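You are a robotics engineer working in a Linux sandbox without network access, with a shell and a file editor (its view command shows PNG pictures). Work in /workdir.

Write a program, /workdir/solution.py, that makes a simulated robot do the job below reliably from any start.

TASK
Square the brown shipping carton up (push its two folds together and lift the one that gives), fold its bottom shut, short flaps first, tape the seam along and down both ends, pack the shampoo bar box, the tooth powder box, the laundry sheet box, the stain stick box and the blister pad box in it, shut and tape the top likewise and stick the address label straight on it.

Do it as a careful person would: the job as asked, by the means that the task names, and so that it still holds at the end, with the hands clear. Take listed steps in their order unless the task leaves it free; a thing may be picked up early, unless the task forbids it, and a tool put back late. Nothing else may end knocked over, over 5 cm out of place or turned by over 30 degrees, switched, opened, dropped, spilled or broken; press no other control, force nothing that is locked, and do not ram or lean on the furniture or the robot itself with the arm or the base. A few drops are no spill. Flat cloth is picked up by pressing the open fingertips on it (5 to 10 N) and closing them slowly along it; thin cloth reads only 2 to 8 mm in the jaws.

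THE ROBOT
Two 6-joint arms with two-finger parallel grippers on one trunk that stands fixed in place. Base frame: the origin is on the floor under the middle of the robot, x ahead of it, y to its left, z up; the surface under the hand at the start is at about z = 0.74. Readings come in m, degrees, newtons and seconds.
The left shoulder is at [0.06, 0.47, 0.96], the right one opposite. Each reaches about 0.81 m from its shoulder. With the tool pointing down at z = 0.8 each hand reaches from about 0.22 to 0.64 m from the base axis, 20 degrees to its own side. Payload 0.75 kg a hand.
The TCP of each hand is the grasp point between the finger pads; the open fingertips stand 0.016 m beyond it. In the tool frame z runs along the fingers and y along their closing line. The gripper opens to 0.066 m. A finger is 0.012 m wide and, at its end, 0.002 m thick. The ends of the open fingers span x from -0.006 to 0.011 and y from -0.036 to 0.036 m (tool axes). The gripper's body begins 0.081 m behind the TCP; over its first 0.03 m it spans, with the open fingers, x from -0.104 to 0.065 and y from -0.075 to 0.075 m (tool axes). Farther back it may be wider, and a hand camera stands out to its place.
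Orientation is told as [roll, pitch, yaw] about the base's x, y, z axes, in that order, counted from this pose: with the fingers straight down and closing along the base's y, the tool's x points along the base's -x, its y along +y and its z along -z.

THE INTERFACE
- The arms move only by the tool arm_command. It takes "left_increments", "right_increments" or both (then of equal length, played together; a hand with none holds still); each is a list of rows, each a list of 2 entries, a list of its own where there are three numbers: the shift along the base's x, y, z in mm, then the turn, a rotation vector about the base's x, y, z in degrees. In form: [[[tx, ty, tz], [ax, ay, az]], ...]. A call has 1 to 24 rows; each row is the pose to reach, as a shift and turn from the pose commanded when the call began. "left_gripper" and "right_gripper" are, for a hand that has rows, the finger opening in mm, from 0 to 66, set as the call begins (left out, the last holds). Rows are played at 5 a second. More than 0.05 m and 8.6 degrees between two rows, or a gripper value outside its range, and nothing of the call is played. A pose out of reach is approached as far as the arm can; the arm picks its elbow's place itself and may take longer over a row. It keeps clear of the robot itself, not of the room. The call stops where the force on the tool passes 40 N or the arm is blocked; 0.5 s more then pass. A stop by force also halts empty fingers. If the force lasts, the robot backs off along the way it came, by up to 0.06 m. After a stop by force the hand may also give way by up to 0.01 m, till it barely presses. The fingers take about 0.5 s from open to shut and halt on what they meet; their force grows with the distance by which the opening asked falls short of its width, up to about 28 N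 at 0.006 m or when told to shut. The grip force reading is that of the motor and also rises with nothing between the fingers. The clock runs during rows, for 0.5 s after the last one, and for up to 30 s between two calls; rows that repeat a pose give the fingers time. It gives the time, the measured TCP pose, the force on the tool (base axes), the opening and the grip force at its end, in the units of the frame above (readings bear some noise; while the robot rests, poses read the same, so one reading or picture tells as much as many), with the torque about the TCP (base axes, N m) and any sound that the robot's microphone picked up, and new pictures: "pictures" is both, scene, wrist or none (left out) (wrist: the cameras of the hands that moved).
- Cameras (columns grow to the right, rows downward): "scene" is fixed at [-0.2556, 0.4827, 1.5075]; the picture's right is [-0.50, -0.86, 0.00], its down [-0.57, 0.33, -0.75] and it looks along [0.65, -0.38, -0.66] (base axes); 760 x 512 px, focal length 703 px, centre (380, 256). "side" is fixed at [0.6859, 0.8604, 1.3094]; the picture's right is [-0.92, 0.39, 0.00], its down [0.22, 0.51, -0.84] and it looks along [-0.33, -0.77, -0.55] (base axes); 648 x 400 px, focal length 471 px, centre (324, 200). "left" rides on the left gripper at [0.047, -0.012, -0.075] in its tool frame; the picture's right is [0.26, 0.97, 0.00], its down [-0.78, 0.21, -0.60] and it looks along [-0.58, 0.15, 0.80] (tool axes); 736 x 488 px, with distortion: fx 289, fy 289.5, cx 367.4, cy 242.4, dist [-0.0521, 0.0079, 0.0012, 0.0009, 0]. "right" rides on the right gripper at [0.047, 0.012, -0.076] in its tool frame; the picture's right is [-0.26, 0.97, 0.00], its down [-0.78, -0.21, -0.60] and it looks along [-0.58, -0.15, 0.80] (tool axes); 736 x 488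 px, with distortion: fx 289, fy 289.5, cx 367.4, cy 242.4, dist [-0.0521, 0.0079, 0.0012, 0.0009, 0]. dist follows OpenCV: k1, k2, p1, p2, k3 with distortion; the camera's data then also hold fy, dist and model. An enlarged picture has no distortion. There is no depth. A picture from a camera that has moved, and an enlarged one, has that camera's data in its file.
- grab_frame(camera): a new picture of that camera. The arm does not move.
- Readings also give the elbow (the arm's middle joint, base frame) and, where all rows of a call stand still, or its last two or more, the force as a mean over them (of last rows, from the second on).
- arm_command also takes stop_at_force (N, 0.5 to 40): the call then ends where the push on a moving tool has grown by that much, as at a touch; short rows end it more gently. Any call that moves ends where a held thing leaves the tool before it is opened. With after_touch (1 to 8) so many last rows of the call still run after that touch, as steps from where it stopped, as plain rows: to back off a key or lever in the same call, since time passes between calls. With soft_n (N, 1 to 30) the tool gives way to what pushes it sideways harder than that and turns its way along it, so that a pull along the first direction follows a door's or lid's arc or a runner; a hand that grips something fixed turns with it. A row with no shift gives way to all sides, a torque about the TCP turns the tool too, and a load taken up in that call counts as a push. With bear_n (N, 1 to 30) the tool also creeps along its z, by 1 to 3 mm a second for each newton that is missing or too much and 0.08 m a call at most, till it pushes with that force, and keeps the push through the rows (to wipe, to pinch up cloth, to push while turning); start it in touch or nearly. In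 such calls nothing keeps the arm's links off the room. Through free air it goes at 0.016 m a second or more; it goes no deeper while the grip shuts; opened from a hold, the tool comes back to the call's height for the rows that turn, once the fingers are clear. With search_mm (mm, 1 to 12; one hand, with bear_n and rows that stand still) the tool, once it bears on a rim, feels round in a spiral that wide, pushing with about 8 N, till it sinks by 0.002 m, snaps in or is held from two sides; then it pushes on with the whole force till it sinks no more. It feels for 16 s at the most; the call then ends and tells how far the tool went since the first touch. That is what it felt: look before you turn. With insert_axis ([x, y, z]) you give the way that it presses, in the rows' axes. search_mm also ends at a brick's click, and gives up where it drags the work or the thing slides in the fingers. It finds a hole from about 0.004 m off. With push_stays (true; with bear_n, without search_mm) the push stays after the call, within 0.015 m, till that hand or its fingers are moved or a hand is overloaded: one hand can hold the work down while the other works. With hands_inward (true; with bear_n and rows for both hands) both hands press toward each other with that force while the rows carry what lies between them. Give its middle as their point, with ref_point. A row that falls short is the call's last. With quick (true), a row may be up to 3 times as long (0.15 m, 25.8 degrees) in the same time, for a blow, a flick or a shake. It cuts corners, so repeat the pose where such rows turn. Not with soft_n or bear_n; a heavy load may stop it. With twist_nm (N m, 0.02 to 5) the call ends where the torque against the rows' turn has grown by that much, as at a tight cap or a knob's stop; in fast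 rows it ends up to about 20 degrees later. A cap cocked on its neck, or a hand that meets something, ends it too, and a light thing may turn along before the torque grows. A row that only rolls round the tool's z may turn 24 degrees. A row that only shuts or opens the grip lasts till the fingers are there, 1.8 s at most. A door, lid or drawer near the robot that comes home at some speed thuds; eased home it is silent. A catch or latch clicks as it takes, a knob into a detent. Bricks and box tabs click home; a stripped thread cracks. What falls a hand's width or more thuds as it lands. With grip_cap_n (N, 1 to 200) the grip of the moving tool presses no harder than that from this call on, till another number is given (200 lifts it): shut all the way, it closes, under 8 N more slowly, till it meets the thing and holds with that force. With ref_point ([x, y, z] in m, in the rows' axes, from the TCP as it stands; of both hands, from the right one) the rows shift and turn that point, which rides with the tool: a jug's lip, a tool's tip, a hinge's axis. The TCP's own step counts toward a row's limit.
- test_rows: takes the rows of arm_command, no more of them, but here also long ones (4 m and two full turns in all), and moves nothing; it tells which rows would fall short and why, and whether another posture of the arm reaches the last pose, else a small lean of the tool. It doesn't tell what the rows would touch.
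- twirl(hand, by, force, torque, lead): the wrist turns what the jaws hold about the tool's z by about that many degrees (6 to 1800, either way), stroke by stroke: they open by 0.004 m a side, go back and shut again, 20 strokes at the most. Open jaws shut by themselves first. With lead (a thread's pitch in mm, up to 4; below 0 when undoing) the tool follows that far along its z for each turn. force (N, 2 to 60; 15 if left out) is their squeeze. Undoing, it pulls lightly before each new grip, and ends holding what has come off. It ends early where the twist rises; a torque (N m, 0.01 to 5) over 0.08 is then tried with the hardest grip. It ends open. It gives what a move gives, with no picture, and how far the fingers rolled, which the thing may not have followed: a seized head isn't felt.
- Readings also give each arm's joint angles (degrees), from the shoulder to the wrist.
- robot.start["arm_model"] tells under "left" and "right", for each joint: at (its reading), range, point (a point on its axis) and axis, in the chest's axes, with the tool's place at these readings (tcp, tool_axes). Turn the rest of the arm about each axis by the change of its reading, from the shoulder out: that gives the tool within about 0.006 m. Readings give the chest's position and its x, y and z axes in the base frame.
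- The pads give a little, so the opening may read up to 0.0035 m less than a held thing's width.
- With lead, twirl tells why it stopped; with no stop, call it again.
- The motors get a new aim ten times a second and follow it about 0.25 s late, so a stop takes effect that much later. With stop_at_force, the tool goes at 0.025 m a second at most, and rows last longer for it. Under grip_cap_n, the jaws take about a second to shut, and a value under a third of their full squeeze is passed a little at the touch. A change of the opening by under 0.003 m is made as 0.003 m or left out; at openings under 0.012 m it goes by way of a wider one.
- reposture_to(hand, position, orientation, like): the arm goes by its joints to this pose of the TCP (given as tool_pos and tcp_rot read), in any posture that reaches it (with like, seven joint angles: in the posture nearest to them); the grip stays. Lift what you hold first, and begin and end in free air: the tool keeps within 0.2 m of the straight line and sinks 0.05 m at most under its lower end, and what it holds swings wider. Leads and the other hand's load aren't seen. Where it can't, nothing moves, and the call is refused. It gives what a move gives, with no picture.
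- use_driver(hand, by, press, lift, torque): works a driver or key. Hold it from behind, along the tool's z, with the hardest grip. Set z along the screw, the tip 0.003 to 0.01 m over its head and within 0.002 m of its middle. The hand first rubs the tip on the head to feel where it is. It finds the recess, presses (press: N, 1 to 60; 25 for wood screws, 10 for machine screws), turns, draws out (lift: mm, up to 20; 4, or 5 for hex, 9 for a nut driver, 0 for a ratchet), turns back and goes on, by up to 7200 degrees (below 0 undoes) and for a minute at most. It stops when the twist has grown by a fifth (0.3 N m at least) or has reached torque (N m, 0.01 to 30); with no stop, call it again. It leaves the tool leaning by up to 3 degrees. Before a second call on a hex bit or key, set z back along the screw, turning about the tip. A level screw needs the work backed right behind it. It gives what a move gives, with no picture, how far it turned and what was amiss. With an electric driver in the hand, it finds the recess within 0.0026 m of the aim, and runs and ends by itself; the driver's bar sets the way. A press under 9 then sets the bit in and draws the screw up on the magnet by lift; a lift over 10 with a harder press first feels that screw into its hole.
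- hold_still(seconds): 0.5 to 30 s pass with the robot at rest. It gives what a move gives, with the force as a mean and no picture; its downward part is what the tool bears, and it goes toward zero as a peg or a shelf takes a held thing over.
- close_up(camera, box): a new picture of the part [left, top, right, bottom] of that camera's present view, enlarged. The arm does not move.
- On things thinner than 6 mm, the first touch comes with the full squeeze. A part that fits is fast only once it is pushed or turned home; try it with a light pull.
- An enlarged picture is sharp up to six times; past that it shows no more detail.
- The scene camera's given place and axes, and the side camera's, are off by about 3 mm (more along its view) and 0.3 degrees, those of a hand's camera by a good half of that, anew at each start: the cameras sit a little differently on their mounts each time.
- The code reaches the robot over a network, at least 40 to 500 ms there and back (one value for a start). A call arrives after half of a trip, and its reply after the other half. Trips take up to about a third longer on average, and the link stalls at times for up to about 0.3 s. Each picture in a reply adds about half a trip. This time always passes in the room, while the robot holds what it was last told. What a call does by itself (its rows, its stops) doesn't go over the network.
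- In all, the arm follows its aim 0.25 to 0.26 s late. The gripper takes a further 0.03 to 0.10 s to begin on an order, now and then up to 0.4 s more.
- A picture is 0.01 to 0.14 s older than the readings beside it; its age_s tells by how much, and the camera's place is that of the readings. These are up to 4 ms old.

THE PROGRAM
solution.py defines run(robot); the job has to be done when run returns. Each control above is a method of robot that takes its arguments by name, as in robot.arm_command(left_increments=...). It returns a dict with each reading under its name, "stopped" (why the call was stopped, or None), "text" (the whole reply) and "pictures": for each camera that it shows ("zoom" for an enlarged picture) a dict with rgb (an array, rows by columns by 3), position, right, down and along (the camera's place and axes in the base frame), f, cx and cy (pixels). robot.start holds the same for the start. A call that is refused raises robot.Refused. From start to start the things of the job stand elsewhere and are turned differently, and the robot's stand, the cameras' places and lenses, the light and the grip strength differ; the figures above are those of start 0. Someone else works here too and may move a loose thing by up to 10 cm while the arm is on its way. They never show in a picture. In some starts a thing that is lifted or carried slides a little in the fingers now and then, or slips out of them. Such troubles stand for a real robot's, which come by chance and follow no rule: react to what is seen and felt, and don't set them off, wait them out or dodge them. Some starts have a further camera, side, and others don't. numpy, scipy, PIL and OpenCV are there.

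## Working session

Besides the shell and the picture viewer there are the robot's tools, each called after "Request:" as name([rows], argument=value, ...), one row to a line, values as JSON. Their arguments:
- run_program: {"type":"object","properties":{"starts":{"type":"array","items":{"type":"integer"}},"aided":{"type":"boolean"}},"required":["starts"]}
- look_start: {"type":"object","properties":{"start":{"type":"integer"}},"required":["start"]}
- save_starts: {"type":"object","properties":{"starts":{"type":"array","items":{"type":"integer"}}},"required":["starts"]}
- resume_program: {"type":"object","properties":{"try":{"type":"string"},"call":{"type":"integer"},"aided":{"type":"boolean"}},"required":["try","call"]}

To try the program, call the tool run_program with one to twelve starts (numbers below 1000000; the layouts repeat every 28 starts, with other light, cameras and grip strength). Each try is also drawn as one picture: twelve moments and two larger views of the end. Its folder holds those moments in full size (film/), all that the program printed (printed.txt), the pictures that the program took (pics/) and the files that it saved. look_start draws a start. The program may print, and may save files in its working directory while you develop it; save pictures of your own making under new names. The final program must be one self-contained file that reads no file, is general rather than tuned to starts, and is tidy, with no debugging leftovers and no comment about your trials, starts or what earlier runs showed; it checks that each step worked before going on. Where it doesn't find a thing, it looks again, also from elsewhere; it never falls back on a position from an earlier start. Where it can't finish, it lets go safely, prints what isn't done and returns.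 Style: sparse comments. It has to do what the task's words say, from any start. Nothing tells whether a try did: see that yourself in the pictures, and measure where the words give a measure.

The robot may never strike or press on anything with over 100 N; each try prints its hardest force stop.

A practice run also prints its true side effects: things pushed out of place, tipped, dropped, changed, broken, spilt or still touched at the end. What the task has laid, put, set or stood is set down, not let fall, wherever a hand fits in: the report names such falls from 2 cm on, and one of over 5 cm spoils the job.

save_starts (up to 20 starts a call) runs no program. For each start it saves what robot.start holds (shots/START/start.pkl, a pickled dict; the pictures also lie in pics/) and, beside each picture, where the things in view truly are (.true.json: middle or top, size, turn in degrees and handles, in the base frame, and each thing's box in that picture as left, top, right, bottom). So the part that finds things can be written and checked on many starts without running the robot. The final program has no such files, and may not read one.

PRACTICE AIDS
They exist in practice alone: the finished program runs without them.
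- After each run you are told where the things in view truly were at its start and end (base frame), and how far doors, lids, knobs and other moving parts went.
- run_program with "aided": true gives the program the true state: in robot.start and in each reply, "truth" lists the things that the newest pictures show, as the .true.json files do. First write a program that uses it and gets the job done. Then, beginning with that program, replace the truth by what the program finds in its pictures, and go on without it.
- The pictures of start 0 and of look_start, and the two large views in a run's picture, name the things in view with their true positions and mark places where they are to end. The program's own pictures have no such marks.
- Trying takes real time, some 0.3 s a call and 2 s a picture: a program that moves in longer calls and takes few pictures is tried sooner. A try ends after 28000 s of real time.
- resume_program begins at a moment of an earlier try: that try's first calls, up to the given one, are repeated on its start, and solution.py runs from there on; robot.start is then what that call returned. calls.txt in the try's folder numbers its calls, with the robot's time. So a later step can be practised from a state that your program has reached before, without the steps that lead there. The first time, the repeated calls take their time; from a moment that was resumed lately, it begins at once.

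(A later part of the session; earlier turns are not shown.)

```bash
cd /workdir; cat src/j_square.py src/k_fold.py
```

```text
# The left hand's dip, the right fingertip's rise and the push, taken in turn till the carton opens.
SQUARING = (71, 0, 14), (66, -0.001, 16), (75, 0.0007, 16), (69, -0.0017, 15)


class Folds:
    """The lying carton's two folds, and the hands at them: the left stops the heel, the right hooks the toe, which swings up."""

    JAWS = 0.022

    def __init__(self, flat):
        self.yaw, self.way = flat.yaw, flat.R[:, 0]
        self.heel, self.toe = flat @ vec(-(LONG + SHORT) / 2, 0, 0.0041), flat @ vec((LONG + SHORT) / 2, 0, 0.002)

    def arc(self, angle):
        return SHORT * (sincos(angle)[1] * self.way + sincos(angle)[0] * Z)

    def stop(self, along=0.0, up=0.0, dip=66):
        return tip_at(self.heel + along * self.way + up * Z, hand(self.yaw, dip, 180), 0.0075)

    def hook(self, angle, along=0.0, up=0.0, dip=76):
        return tip_at(self.toe + self.arc(angle) - self.arc(2) + along * self.way + up * Z, hand(self.yaw + 180, dip, 90), y=-self.JAWS / 2)

    def squeeze(self, force, down):
        return {"left": force * self.way - down * Z, "right": -force * self.way}


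class Squaring(Handling):
    def choose_place(self):
        """The work place, where the carton can turn clear of the gun, and where the flat carton should lie for squaring."""
        x, gun = max(0.37, self.edge.p[0] + 0.102), [b.at(self.gun) for b in GUN_HULL]
        y = next((y for y in np.arange(max(x - 0.41, 0) / 2, 0.1, 0.01) if min(b.distance(vec(x, y, GUN_LEVEL)) for b in gun) > 0.168), 0.1)
        self.place = level(x, y, TABLE, -90)
        spots = [level(x, y, TABLE, -90) for y in np.arange(0, 0.16, 0.005)]
        self.berth = next((spot for spot in spots if self.lies_well(spot.moved((0.01, -0.012, 0)))), spots[-1])

    def lies_well(self, flat):
        rim = np.vstack([grid([0.2], np.linspace(-HALF, HALF, 9), [0.02]), grid([0.235], (-0.03, 0, 0.03), [0.02])])
        clear = min(b.at(self.gun).distance(flat @ rim).min() for b in GUN_HULL) > 0.008
        return clear and abs(wrap(flat.yaw + 90)) < 9 and abs(flat.p[0] - self.place.p[0]) < 0.035 and -0.03 < flat.p[1] < self.place.p[1] + 0.1

    def make_room(self):
        """Put aside the boxes that are in the carton's way or that the left hand can't take as they lie."""
        self.choose_place()
        for _ in range(12):
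            if self.zones:
                self.find_boxes()
            end = self.flat if self.lies_well(self.flat) else self.berth
            self.zones = [FLAT.at(self.flat.blend(end, s)) for s in (0, 0.25, 0.5, 0.75, 1)]
            self.zones += [Block((-0.22, 0, 0), (0.05, 0.09, 0.1)).at(end), Block((0, 0, 0), (0.33, 0.33, 0.1)).at(self.place)]
            amiss = [name for name, box in self.boxes.items()
                     if min(zone.distance(footprint(box)).min() for zone in self.zones) < 0.004 or not self.handy(name, box)]
            if not self.put_aside(amiss):
                return

    def drag(self, flat, goal):
        """Press a fingertip of each hand on the flat carton and slide it toward the goal."""
        end = flat.blend(goal, 50 / max(50, flat.gap(goal)[1]))
        pressing = lambda arm, p: tip_at(p, hand(heading(p - arm.chain.shoulder), 77), 0.0075)
        spots = grid(np.linspace(-0.175, 0.175, 11), np.linspace(-0.105, 0.105, 7), [0.008])
        ends = np.array([flat @ spots, flat.blend(end, 0.5) @ spots, end @ spots])
        ease = [np.array([min(arm.ease([pressing(arm, p) for p in way]), 20, 500 * (way[:, 0].min() - max(self.edge.p[0] + 0.01, 0.27))) for way in ends.swapaxes(0, 1)])
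                - 30 * np.abs(spots[:, 1]) for arm in self.arms.values()]
        apart = (ends[:, :, None, 1] - ends[:, None, :, 1]).min(0)
        worth = np.minimum(np.minimum.outer(*ease), 200 * (apart - 0.15)) + 10 * apart
        chosen = spots[list(np.unravel_index(worth.argmax(), worth.shape))]
        at = lambda s, up=0.0: [pressing(arm, flat.blend(end, s) @ p + up * Z) for arm, p in zip(self.arms.values(), chosen)]
        self.touch_with((0.0075, 0, 0.016))
        self.swing(*at(0, 0.08), grip=each(0))
        self.move(*at(0, 0.012), speed=0.1)
        self.settle(self.left, self.right, within=0.002)
        self.feel(self.left, self.right, first=0.012, reach=0.027)
        chosen[:, 2] = [arm.tip[2] - TABLE for arm in self.arms.values()]
        pulls = {name: 2 * unit(end @ p - flat @ p) - 5 * Z for name, p in zip(HANDS, chosen)}
        self.move(*at(0), push=pulls)
        self.both([at(s) for s in np.linspace(0, 1, 7)[1:]], speed=0.06)
        self.move(push=each(0))
        self.move(*at(1, 0.06))
        self.flat = end

    def slide_flat(self):
        for _ in range(5):
            if self.lies_well(self.see_flat()) or np.all(np.array(self.flat.gap(self.berth)) < (0.008, 3)):
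                return
            self.drag(self.flat, self.berth)
        raise Trouble("the flat carton can't be slid to the work place")

    def apart(self, folds):
        return (self.right.tip - self.left.tip) @ folds.way

    def prise(self, folds):
        """Push the flat carton's folds together and lift the toe till it opens. Gives the fingertips' distance on the shut carton."""
        left, right = self.left, self.right
        self.feel(left, right, first=0.012, reach=0.03)
        folds.heel[2], folds.toe[2] = left.tip[2], right.tip[2] + 0.0066
        # The left fingertip has to meet the lower of the two layers, or it holds the upper one down.
        for dip, rise, force in islice(self.squaring, 3):
            low = 0.01 * (sincos(dip)[1] - sincos(66)[1])
            self.move(folds.stop(-0.012, low + 0.0015, dip), folds.hook(2, 0.006, rise), speed=0.04)
            self.settle(right, within=0.0012, tries=3)
            self.move([folds.stop(-0.007, low, dip), folds.stop(0, low, dip)], folds.hook(2, 0, rise), speed=0.02)
            self.move(push=folds.squeeze(7, 2))
            span = self.apart(folds)
            if span < LONG + SHORT - 0.008:
                raise Trouble("a finger missed the fold")
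            self.move(right=folds.hook(10), speed=0.04, push=folds.squeeze(force, 2))
            if self.apart(folds) > span - 0.012:
                self.move(folds.stop(0, 0.0005), [folds.hook(21), folds.hook(31)], speed=0.05, push=folds.squeeze(6.5, 1))
            if self.apart(folds) < span - 0.035 or right.tip[2] < folds.toe[2] + 0.05:
                raise Trouble("a finger slipped off the fold")
            if self.apart(folds) < span - 0.017:
                return span
            self.move(right=[folds.hook(15), folds.hook(2, 0, 0.002)], speed=0.06, push=folds.squeeze(2, 0))
            self.move(push=each(0))
        raise Trouble("the carton did not open")

    def catch(self, folds, ajar):
        """Take the folds of a carton that stands ajar. Gives the fingertips' distance, were it shut."""
        self.feel(self.left, first=0.012, reach=0.03)
        folds.heel[2] = self.left.tip[2]
        self.move(folds.stop(-0.01, 0.002), folds.hook(ajar - 2, 0.008), speed=0.04)
        self.move(folds.stop(0, 0.002), folds.hook(ajar - 2), speed=0.02)
        self.move(push=folds.squeeze(5, 0))
        self.move(right=[folds.hook(t) for t in np.linspace(ajar, max(ajar, 31), 3)], speed=0.05)
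        return LONG + SHORT

    def raise_wall(self, folds, span, first, over=137):
        """Swing the toe up while the carton slides along, and bend the corners well past square so that they stay open."""
        left, right, e = self.left, self.right, folds.way
        shift = ((left.tip - folds.heel) @ e) * e
        folds.heel, folds.toe = folds.heel + shift, folds.toe + shift
        slid = lambda angle: min(0.13, (folds.arc(first) - folds.arc(angle)) @ e)
        # The left fingertip would jam on the table, so it rises with the wall.
        lifted = lambda angle: np.interp(angle, [31, 50, 84], [0.002, 0.004, 0.006])
        self.move(folds.stop(0, lifted(first)), push={"left": 6.5 * e})
        for angles, force in ((np.linspace(first, first + 14, 4), 4), (np.linspace(first + 14, 84, 7), 3)):
            diagonal = unit(folds.toe + folds.arc(angles[-1]) - folds.arc(2) - folds.heel)
            self.move([folds.stop(slid(t), lifted(t), np.interp(t, [50, 84], [66, 58])) for t in angles[1:]],
                      [folds.hook(t, slid(t), 0, np.interp(t, [31, 84], [76, 70])) for t in angles[1:]],
                      speed=0.07, push={"left": force * e, "right": -force * diagonal})
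        angle = np.degrees(np.arccos(np.clip((SHORT + self.apart(folds) - span) / SHORT, -1, 1)))
        self.move(push={"right": -2 * e})
        self.feel(right, first=0.003, reach=0.015)
        pivot = right.tip - folds.arc(angle) - 0.006 * Z
        folds.toe = pivot + folds.arc(2)
        self.move(right=folds.hook(angle, dip=70), speed=0.03)
        self.move(left.goal.moved(0.003 * Z - 0.02 * e), speed=0.04, push={"left": 0})
        self.move(left.goal.moved(-0.22 * left.goal.R[:, 2]))
        bent = lambda t, slack=0.0: folds.hook(t, dip=np.interp(t, [100, over], [70, 62])).moved(slack * folds.arc(t))
        self.move(right=[bent(t) for t in np.linspace(angle, over, 13)[1:]], speed=0.06)
        self.move(right=[bent(t, (over - t) / 500) for t in np.linspace(over, 95, 7)[1:]], speed=0.06, push={"right": 0})
        self.move(right=[right.goal.moved(0.03 * (Z + e)), right.goal.moved(0.08 * Z + 0.06 * e)])
        self.see_carton(Carton(Pose(pivot - 0.1 * e, rot(Z, folds.yaw) @ rot(X, 90)), 73), skew=15)

    def square(self):
        """Open the carton, which is flat or has been left ajar by an earlier attempt."""
        ajar = self.carton.corner if self.carton and self.carton.corner > 9 else 2
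        if ajar > 60:
            return
        if ajar > 2:
            self.flat = level(*self.carton.opened(0).pose.p[:2], TABLE, self.carton.yaw)
        else:
            self.carton = None
            self.slide_flat()
        folds = Folds(self.flat)
        self.touch_with((0.0075, 0, 0.016), (0.0025, -folds.JAWS / 2, 0.016))
        self.swing(folds.stop(-0.012, 0.09), folds.hook(ajar, 0.006, 0.09), grip={"left": 60, "right": 1000 * folds.JAWS})
        self.move(folds.stop(-0.012, 0.012), folds.hook(ajar, 0.006, 0.018), speed=0.1)
        self.settle(self.left, self.right, within=0.002)
        seen = ajar == 2 and find_flat(self.look(self.flat.p, 0.3))
        if seen and norm(seen.p - self.flat.p) > 0.015:
            raise Trouble("the flat carton has been moved")
        self.carton = Carton(self.flat @ Pose((0, 0, CARD), rot(X, 90)), 0).opened(30)
        self.raise_wall(folds, self.catch(folds, ajar) if ajar > 2 else self.prise(folds), max(ajar, 31))
        if self.carton.corner < 60:
            raise Trouble("the carton springs shut")

    def stand(self):
        """Pinch the lying tube by its upper flap, hang it up and set it on its far flaps."""
        arm, tube, self.flat = self.right, self.carton, None
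        if tube.standing:
            return
        upright = Carton(self.place, tube.corner).resting()
        pinches = [Pose((along, CARD / 2, FLAP - 0.016), rot(Y, lean) @ aim(-Z, -Y)) for along, lean in ((0, 30), (0, 40), (0.015, 45), (0.03, 50))]
        pinch = next((p for p in pinches if arm.ease([upright.flap(BACK, 0) @ p]) > 3), pinches[-1])
        held = lambda carton, bend: carton.flap(BACK, -bend) @ pinch
        start, back = held(tube, 18), 0.05 * tube.pose.R[:, 2]
        arm.point = vec(0, 0, 0)
        self.swing(right=start.moved(back + 0.11 * Z), grip={"right": 55})
        self.move(right=[start.moved(back - 0.016 * Z), start.moved(-0.016 * Z)], speed=0.12)
        self.move(right=start, grip={"right": 0}, speed=0.03, rest=3)
        self.carton = upright
        leg = upright.hinge(FRONT, -1) @ (FLAP * Z)
        tilted = lambda angle, bend: held(upright, bend).turned(upright.pose.R[:, 0], angle, leg)
        arch = [(start.blend(tilted(22, 16).moved(0.015 * Z), s), np.sin(np.pi * s)) for s in np.linspace(0.02, 1, 16)]
        paths = [[pose.moved(0.05 * bulge ** 0.5 * Z).turned(Z, -twist * bulge) for pose, bulge in arch] for twist in (0, 7, 14, 21)]
        path = max(paths, key=lambda path: min(arm.ease(path), 10))
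        self.move(right=[start.moved(0.02 * Z)] + path, speed=0.12, turn=25)
        self.move(right=[tilted(22, 16), tilted(11, 8), tilted(0, 0).moved(-0.001 * Z)], speed=0.06)
        self.move(grip={"right": 40}, rest=2)
        self.move(right=arm.goal.moved(0.04 * Z - 0.05 * Y))
        self.see_carton(upright, skew=8)
def on_short_flaps(carton, angle, out=0.0, up=0.0):
    """Each hand's lower pad against a short flap."""
    return [tip_at(carton.flap(k, angle) @ vec(0, CARD + out, 0.062) + up * Z, hand(heading(-carton.hinge(k).R[:, 1]), 62, 90), y=-0.016)
            for k in (LEFT, RIGHT)]


def across_corners(carton, roll, jaws, up=(0, 0), along=0.085):
    """Each hand's jaws round one end of a long flap, the lower finger lying on the short flap."""
    return [carton.hinge(k) @ tip_at(vec(-along, -0.05, h - 0.004), hand(0, 30, roll + flip), y=side * jaws / 2)
            for k, flip, side, h in zip((BACK, FRONT), (180, 0), (1, -1), np.zeros(2) + up)]


def on_long_flaps(carton, angle, out=0.0, up=0.0):
    return [tip_at(carton.flap(k, angle) @ vec(-0.012, CARD + out + 0.005 * sincos(angle)[1], 0.066) + up * Z, hand(carton.yaw + turn, 47, 180))
            for k, turn in ((BACK, -8), (FRONT, 168))]


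def astride_seam(carton, along, up=0.0):
    return tip_at(carton.pose @ vec(along, 0, TOP + up), hand(carton.yaw, 47, 180), -0.0025)


class Folding(Squaring):
    def fold_short(self):
        tube = self.carton
        at = lambda angle, **where: on_short_flaps(tube.but(corner=np.interp(angle, [15, 60], [tube.corner, 88])), angle, **where)
        self.touch_with((0.0025, 0, 0.016))
        self.swing(*at(0, out=0.016, up=0.06), grip=each(32))
        self.move(*at(0, out=0.016), speed=0.08)
        self.both([at(angle) for angle in (0, 15, 30, 45, 60)], speed=0.04)
        self.both([at(angle) for angle in (80, 100, 112)], speed=0.06, rest=3)
        self.both([at(90), at(60), at(60, up=0.09)], speed=0.1)
        self.see_carton(tube.but(corner=88, upper=SHORT_IN), flaps=(4, 12, 4, 12))
        if self.carton.upper[[LEFT, RIGHT]].min() < 30:
            raise Trouble("a short flap stands up")

    def break_long(self):
        """Hold the short flaps down and bend the long flaps in over their edges."""
        carton = self.carton
        at = partial(across_corners, carton)
        self.touch_with((0.0025, 0.033, 0.016), (0.0025, -0.033, 0.016))
        self.swing(*at(10, 0.066, 0.1), grip=each(66))
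        self.settle(self.left, self.right, within=0.002)
        self.both([at(10, 0.066, 0.04), at(10, 0.066, 0.01)], speed=0.08)
        self.move(*at(22, 0.066, -0.004), push=each(-14 * Z), speed=0.03)
        up = vec(self.left.tip[2], self.right.tip[2]) - carton.pose.p[2] - HALF_SHORT
        for rolls in ((22, 35, 50), (60, 72), (84, 96)):
            self.both([at(roll, 0.066, up) for roll in rolls], turn=25)
        for jaws in (56, 46):
            self.both([at(96, jaws / 1000, up)], grip=each(jaws), rest=4)
        self.both([at(80, 0.066, up + 0.004)], grip=each(66), push=each(0))
        self.both([at(70, 0.066, up + 0.008, 0.1), at(70, 0.066, up + 0.02, 0.14), at(70, 0.066, 0.06, 0.175)], speed=0.08)
        self.see_carton(carton.but(upper=LONG_IN), flaps=(15, 8, 15, 8))
        if self.carton.upper[[FRONT, BACK]].min() < 20:
            raise Trouble("a long flap is caught behind the short ones")

    def shut_long(self):
        """Push the long flaps down. The left hand stays on the seam."""
        carton = self.carton
        at = partial(on_long_flaps, carton)
        self.touch_with((0.0025, 0, 0.016))
        self.swing(*at(32, out=0.018, up=0.05), grip=each(0))
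        self.move(*at(32, out=0.018), speed=0.1)
        self.both([at(angle) for angle in (32, 45, 60, 78, 93)], speed=0.05)
        self.left.point = vec(-0.0025, 0, 0.016)
        self.move([astride_seam(carton, *key) for key in ((-0.04, 0.006), (-0.08, 0.006), (-0.08, 0))], grip={"left": 50}, speed=0.05)
        self.move(push={"left": -20 * Z})
        self.move(right=self.right.goal.moved(0.08 * Z + 0.04 * carton.pose.R[:, 0]))
        if self.left.tip[2] > carton.pose.p[2] + TOP + 0.01:
            raise Trouble("the long flaps don't go down")
        self.carton = carton.but(corner=90, upper=SHUT)
        self.swing(right=self.facing(self.right, carton.pose.p + (-0.06, -0.28, 0.21), carton.pose.p), grip={"right": 66}, rest=1)
        self.glance()

    def hold_seam(self):
        self.left.point = vec(-0.0025, 0, 0.016)
        self.swing(astride_seam(self.carton, -0.08, 0.05), grip={"left": 56})
        self.move(astride_seam(self.carton, -0.08), speed=0.06)
        self.move(push={"left": -20 * Z})

    def leave_seam(self):
        self.move(push={"left": 0})
        self.move(self.left.goal.moved(0.08 * Z))
```

```bash
cd /workdir; cat src/l_tape.py src/m_turn.py
```

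```text
ROLLER = vec(0.1415, -0.0505, 0)
PINCH = vec(-0.072, -0.019, -0.002)
NOSE = vec(0.153, -0.05, -0.029)
TIPS = vec(0, 0, 0.014)
SEAM = np.arange(0.01, 0.12, 0.02)


def gun_at(roller, azimuth, pitch):
    """The gun upright, its roller at that place, drawn toward the azimuth with its handle raised by the pitch."""
    way = toward(azimuth)
    side = np.cross(Z, way)
    R = rot(side, 90 - pitch) @ np.column_stack([-Z, -way, side])
    return Pose(roller - R @ ROLLER, R)


def gun_grasp(dip, pinch=PINCH):
    R = aim(toward(0, dip), Y)
    return Pose(pinch - R @ TIPS, R)


# Lifted, the gun turns about the fingertips till it hangs nearly in line with the fingers.
HANGING = gun_grasp(6).inv()


def find_held_gun(view, tool):
    """The gun's pose in the hand, from where the hand's camera has the handle's rounded butt and the top of the roll."""
    ball = np.array([unit(d) for d in grid(*[(-1, 0, 1)] * 3)])
    handle = (Block((-0.0875, -0.0174, 0), (0.118, 0.011, 0.025)).corners()[:, None] + 0.005 * ball).reshape(-1, 3)
    roll = np.array([vec(0.0356, 0.012, z) + 0.0478 * toward(a) for a in range(30, 151, 15) for z in (-0.024, 0.024)])
    red, orange = (cv2.resize(weights[view.colours], None, fx=1 / 3, fy=1 / 3, interpolation=cv2.INTER_AREA) for weights in (
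        weigh((range(DARK), -1), ([RED], 1), ([PINK], 0.5), ([DARK], -0.1)), weigh((range(DARK), -1), ([ORANGE], 1), ([BROWN], 0.5), ([RED, PINK], 0))))
    red *= 30 / (np.sum(red > 0) + 100)
    held = lambda x: gun_grasp(x[0]).inv() @ Pose(x[1:4] / 1000).turned(Z, x[4], PINCH)

    def score(x):
        mask = np.zeros(red.shape, np.uint8)
        for k, points in ((1, roll), (2, handle)):
            cv2.fillConvexPoly(mask, cv2.convexHull(((view.project(tool @ held(x) @ points) - 1) * 16 / 3).astype(np.int32)), k, shift=4)
        return red[mask == 2].sum() + orange[mask == 1].sum() / 50 - 0.5 * np.sum(((x - (14, 0, 0, 0, 0.5)) / (20, 7, 1.5, 5, 1)) ** 2)

    x = max(grid(range(-33, 40, 3), (-8, 0, 8), [0], (-6, 0, 6), [0.5]), key=score)
    ways = np.vstack([np.diag([1, 2, 1, 1, 0.7]), (1, 0, 0, 1.4, 0), (1, 0, 0, -1.4, 0)])
    for step in np.repeat((2, 1, 0.5), 5):
        x = max([x, *(x + step * ways), *(x - step * ways)], key=score)
    return held(x) if score(x) > 8 else None


def find_bare(view, carton):
    """Which of the six stretches of the seam's right half, and whether any of the wall below, are no deeper in colour than the card beside them."""
    def depth(spot):
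        spots = carton.pose @ spot @ grid((-0.001, 0, 0.001), (-0.038, -0.01, 0, 0.01, 0.038), [0]).reshape(3, 5, 3)
        red, _, blue = np.median(view.sample(view.logs, view.project(spots)), 0).T
        return np.median((red - blue)[1:4]) - (red - blue)[[0, 4]].max()

    wall = [depth(Pose((LONG / 2 + CARD, 0, TOP - h), rot(Y, 90))) for h in np.arange(0.012, 0.057, 0.002)]
    return np.array([depth(Pose((u, 0, TOP))) < 0.18 for u in SEAM] + [min(wall) < max(0.18, 0.5 * np.percentile(wall, 75))])


class Taping(Folding):
    def gun_room(self, gun):
        points = gun @ np.vstack([b.pose @ (grid(*[np.linspace(-0.5, 0.5, 5)] * 3) * b.size) for b in GUN_HULL])
        return min(b.distance(points).min() for b in self.obstacles("gun"))

    def gun_lift(self, gun):
        """The hand's way from the handle up. The gun is drawn back, tips on its nose and turns in the jaws till it lies as it is held."""
        arm, blocks, side = self.right, self.obstacles("gun"), np.sign(gun.R[2, 2])
        pinch, hang = self.grip.inv() @ TIPS, np.degrees(np.arctan2(-self.grip.R[0, 0], self.grip.R[2, 0]))
        hang, tilt = (hang, 72 - max(hang, 0)) if side > 0 else (16, -66)

        def tipped(s, drag):
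            lying = gun.moved(min(2 * s, 1) * drag)
            return lying.turned(gun.R[:, 1], tilt * s, lying @ (NOSE * (1, 1, side)))

        def options():
            for drag in [far * way for far in np.arange(0, 0.21, 0.04) for way in (-gun.R[:, 0], unit((arm.chain.shoulder - gun.p) * (1, 1, 0)))]:
                room = min(0.025, *(self.gun_room(tipped(s, drag)) for s in (0.5, 0.75, 1)))
                for dip in (68, 76, 84, 92, 60, 52):
                    path = [tipped(s, drag) @ gun_grasp(side * dip * (1 - s) + hang * s, pinch) for s in np.linspace(0, 1, 9)]
                    gaps, margins = np.transpose([arm.room(pose, 0.03, blocks) for pose in path[::2]])
                    # On a stretched arm the joints' friction reads as a great force.
                    yield min(*margins, 8) + min(margins[-1], 20) / 3 + 200 * (room + min(*gaps, 0.01)) - 8 * norm(drag), path

        path = max(options(), key=lambda option: option[0])[1]
        return path + [arm.drawn_in(path[-1].moved(0.08 * Z - 0.03 * gun.R[:, 0]), 22)]

    def topple_gun(self):
        """Push a gun that stands on edge over onto its side."""
        way = -self.gun.R[:, 2]
        spot = (self.gun @ vec(0.0356, 0.012, 0)) * (1, 1, 0) + (TABLE + 0.08) * Z
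        at = lambda far, up=0.0: tip_at(spot + far * way + up * Z, hand(heading(spot - self.right.chain.shoulder), 80))
        self.swing(right=at(-0.055, 0.07), grip={"right": 0})
        self.move(right=[at(-0.055), at(0.025), at(0.025, 0.07)], speed=0.06)
        self.see_gun()
        if abs(self.gun.R[2, 2]) < 0.9:
            raise Trouble("the tape gun stands on edge")

    def take_gun(self):
        arm, self.grip = self.right, HANGING
        self.see_gun()
        if abs(self.gun.R[2, 2]) < 0.9:
            self.topple_gun()
        gun, (grasp, *lift, high) = self.gun, self.gun_lift(self.gun)
        arm.point = vec(0, 0, 0)
        self.swing(right=grasp.moved(0.08 * Z), grip={"right": 60})
        self.move(right=grasp.moved(0.045 * Z), rest=1)
        self.settle(arm)
        if share_of([self.picture("right")], GUN[0].at(gun), RED, PINK, ORANGE) < 0.4:
            raise Trouble("the tape gun has been moved")
        self.move(right=grasp, speed=0.05)
        self.move(grip={"right": 0}, rest=3)
        if not 0.012 < arm.width < 0.03:
            raise Trouble("the jaws missed the gun's handle")
        if not self.gun_place or gun.gap(self.gun_place)[0] > 0.045 and not self.gun_fell:
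            # It goes back where it lay, give or take a finger's width for room.
            places = [gun.moved(d) for d in grid(*[(0, -0.012, 0.012)] * 2, [0])]
            self.gun_place = max(places, key=lambda place: min(self.gun_room(place), 0.025) - 0.1 * place.gap(gun)[0])
        arm.load, arm.point, arm.cargo = [(-1.8 * Z, vec(0, 0, 0))], self.grip @ ROLLER, "gun"
        flipped = gun.R[2, 2] < 0  # Then it has to turn on past the fingers' line, as it does only in a light grip.
        self.move(right=lift, speed=0.08, grip_cap_n=8 if flipped else 200)
        if flipped:
            self.move(right=arm.goal, rest=5, grip_cap_n=200)
        arm.load = [(-3.4 * Z, self.grip @ vec(0.02, 0, 0))]
        self.move(right=high, speed=0.1)
        if flipped:
            self.swing(right=high.turned(high.R[:, 2], 180), turn=25)

    def see_grip(self):
        """Look how the gun sits in the jaws."""
        arm = self.right
        self.move(right=arm.goal, rest=1)
        if arm.width < 0.012:
            raise Trouble("the tape gun slipped out")
        self.grip = find_held_gun(self.picture("right"), arm.pose) or self.grip

    def carry_gun(self, pose):
        """Turn the gun about its middle on the way, so that it sweeps little room."""
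        middle = Pose(self.grip.p)
        start, end = self.right.goal @ middle, pose @ middle
        self.move(right=[start.blend(end, s).moved(0.04 * np.sin(np.pi * s) * Z) @ middle.inv() for s in np.linspace(0, 1, 13)[1:]])

    def put_gun(self):
        arm = self.right
        self.carry_gun(self.gun_lift(self.gun_place)[-1])
        self.see_grip()
        grasp, *lift, _ = self.gun_lift(self.gun_place)
        self.move(right=lift[-1].moved(0.015 * Z), speed=0.1)
        self.settle(arm, within=0.002)
        arm.load = [(-1.8 * Z, vec(0, 0, 0))]
        self.move(right=lift[-1].moved(-0.001 * Z), speed=0.03)
        self.move(right=[pose.moved(-0.001 * Z) for pose in lift[::-1]], speed=0.08)
        arm.load = []
        self.move(right=grasp.moved(0.001 * Z), speed=0.04)
        self.move(grip={"right": 60}, rest=2)
        self.gun, self.gun_fell, arm.cargo = self.gun_place, False, None
        self.move(right=grasp.moved(0.08 * Z))

    def roller_at(self, along, across, up, pitch=30, nod=0):
        """The hand that has the roller at this place over the seam, once the gun has given way in the jaws by `nod`."""
        return gun_at(self.carton.pose @ vec(along, across, TOP + up), self.carton.yaw, pitch) @ (self.grip @ Pose((0, 0, 0)).turned(Z, nod, PINCH)).inv()

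    def tape_seam(self, bare):
        at = lambda along, across=0.0, up=0.011: self.roller_at(along, across, up, nod=4)
        self.move(right=[at(0.02, 0, 0.08), at(-0.01, 0, 0.04)])
        self.settle(self.right, within=0.002)
        self.move(right=at(-0.01), speed=0.04, push={"right": -5 * Z})
        for u, wanted in zip(SEAM, bare):
            heard = self.rips
            for pose in (at(u), at(u + 0.003, 0, 0.007), at(u - 0.005, 0.012, 0.007), at(u, -0.012, 0.005)):
                self.move(right=pose, speed=0.04)
                if self.rips > heard or not wanted:
                    break
        self.move(right=at(0.112, 0, 0.04), push={"right": 0}, speed=0.06)

    def tape_wall(self, heights):
        """Press the roller on the wall and take it from height to height. The flatter the gun, the less the push levers the jaws open."""
        arm, way, feeder, out = self.right, self.carton.pose.R[:, 0], [b.at(self.label) for b in FEEDER_HULL], 0.016

        def at(out, up):
            clear = lambda pitch: min(arm.room(self.roller_at(along, 0, up, pitch), 0.02, feeder)[0] for along in (0.125, 0.16)) > 0.01
            return self.roller_at(LONG / 2 + out, 0, up, next(filter(clear, range(-2, 24, 2)), 24))

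        self.move(right=[self.roller_at(0.17, 0, 0.03, 20), at(0.04, heights[0]), at(0.028, heights[0])], speed=0.07)
        self.settle(arm, within=0.002)
        for h in (heights[0], *heights):
            self.move(right=at(out, h), push={"right": -7 * way}, speed=0.04)
            out = np.clip(out - arm.lag @ way, -0.004, 0.024)
        self.move(right=at(0.04, heights[-1]), push={"right": 0}, speed=0.05)
        self.move(right=self.roller_at(0.19, 0, 0.05), speed=0.08)

    def see_tape(self):
        self.see_carton(flaps=(8, 2, 8, 2))
        return find_bare(self.picture("right"), self.carton) | (self.carton.upper.min() < 75)

    def tape_half(self):
        """Lay a strip from the middle of the seam to its right end and down the wall, or mend the one that is there."""
        if self.carton.upper.min() < 75:
            self.shut_long()
        bare = np.ones(7, bool) if self.left.push.any() else self.see_tape()
        if not bare.any():
            return
        if not self.left.push.any():
            self.hold_seam()
        self.take_gun()
        self.carry_gun(self.roller_at(0.08, 0, 0.09))
        self.see_grip()
        self.right.point = self.grip @ ROLLER
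        if bare[:6].any():
            self.tape_seam(bare)
        if bare[6]:  # A gap on the wall is mended from below up over the edge, which leaves out no height.
            self.tape_wall(np.linspace(-0.014, -0.058, 5) if bare[:6].any() else np.linspace(-0.058, 0.02, 7))
        self.leave_seam()
        self.put_gun()
        if self.see_tape().any():
            raise Trouble("the tape has a gap")
def round_corners(pose, corner, dip, out=0.0, up=0.0):
    """Each hand's jaws astride one of two opposite upright edges."""
    way = pose.R @ unit(np.sign(corner))
    return [tip_at(pose @ (side * corner) + side * (out - 0.011) * way + (HALF_LONG - 0.018 + up) * Z,
                   aim(toward(-50 * side, dip), -side * np.cross(Z, way))) for side in (1, -1)]


class Turning(Taping):
    def shove(self, turn=0.0):
        """Bring the carton to the work place, caught by two opposite edges, and turn it half round if `turn` is -180."""
        goal = self.place.yaw + turn
        for _ in range(6):
            start = self.carton.pose
            todo, shift = wrap(goal - start.yaw + 100) - 100, (self.place.p - start.p) * (1, 1, 0)
            if abs(todo) < 7 and norm(shift) < 0.025:
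                self.carton = self.carton.but(pose=start.turned(Z, -turn), upper=np.roll(self.carton.upper, 2 * bool(turn)))
                return
            todo += np.clip(todo / 2, -5, 5)
            corners = grid((-1, 1), (-1, 1), [0]) * (LONG / 2 + CARD, SHORT / 2 + CARD, 0)
            bearings = np.array([heading(start.R @ c) for c in corners])
            turns = np.clip(bearings + todo, 35, 150) - bearings
            k = np.argmin(np.abs(turns - todo) + 1e3 * (np.abs(bearings - 95) > 62) + 0.01 * np.abs(bearings - 90))
            pose = lambda s: start.turned(Z, s * turns[k]).moved(s * shift)
            reached = lambda dip: all(arm.ease(way) > 3 for arm, way in zip(self.arms.values(), zip(*[round_corners(pose(s), corners[k], dip, 0.012, 0.04) for s in (0, 1)])))
            dip = next(filter(reached, (77, 73, 69, 65)), 61)
            at = lambda s, **where: round_corners(pose(s), corners[k], dip, **where)
            self.touch_with((0.0025, 0, 0.016))
            self.swing(*at(0, out=0.012, up=0.05), grip=each(56))
            self.both([at(0, out=0.012), at(0)], speed=0.06)
            self.carton = self.carton.but(pose=pose(0.5))
            self.both([at(s) for s in np.linspace(0, 1, 9)[1:]], speed=0.08)
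            self.both([at(1, out=0.012), at(1, out=0.012, up=0.05)], speed=0.1)
            self.see_carton(self.carton.but(pose=pose(0.95)))
        raise Trouble("the carton can't be turned")

    def roll_over(self, end, result, spot, dip):
        """Squeeze the carton's ends between the fingertips and roll it on by a quarter turn. They grip only when nearly square to the card."""
        carton, start = self.carton, self.carton.pose

        def at(pose, out=0.0, up=0.0):
            return [(pose @ tip_at(vec(side * (LONG / 2 + CARD + out), 0.049, spot), hand(90 + 90 * side, dip, 180))).moved(up * Z) for side in (-1, 1)]

        aloft = lambda s: carton.but(pose=start.blend(end, s)).resting().pose.moved(0.022 * Z)
        squeeze = lambda pose, force: {"left": force * pose.R[:, 0], "right": -force * pose.R[:, 0]}
        self.touch_with((0.0025, 0, 0.016))
        self.swing(*at(start, 0.025, 0.03), grip=each(42))
        self.move(*at(start, 0.015))
        self.settle(self.left, self.right)
        self.move(*at(start), speed=0.03)
        self.move(push=squeeze(start, 8))
        self.carton = result
        self.both([at(aloft(0))], speed=0.04)
        self.both([at(aloft(s)) for s in np.linspace(0, 1, 10)[1:]], speed=0.08, turn=30, push=squeeze(end, 8))
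        self.both([at(end)], speed=0.03)
        self.move(push=each(0))
        self.both([at(end, 0.018), at(end, 0.025, 0.03)], speed=0.08)
        self.see_carton()

    def lay_over(self):
        if self.carton.standing:
            lying = self.carton.but(pose=self.place.moved(-0.03 * X).turned(-Y, 90)).resting()
            self.roll_over(lying.pose, lying, 0.028, 6)

    def set_upright(self):
        if not self.carton.standing:
            self.place = level(max(0.38, self.edge.p[0] + 0.07), max(0.02, self.place.p[1]), TABLE, -90)
            upright = Carton(self.place, lower=SHUT).resting()
            self.roll_over(upright.pose.turned(-Y, 180), upright, -0.058, -11)
```

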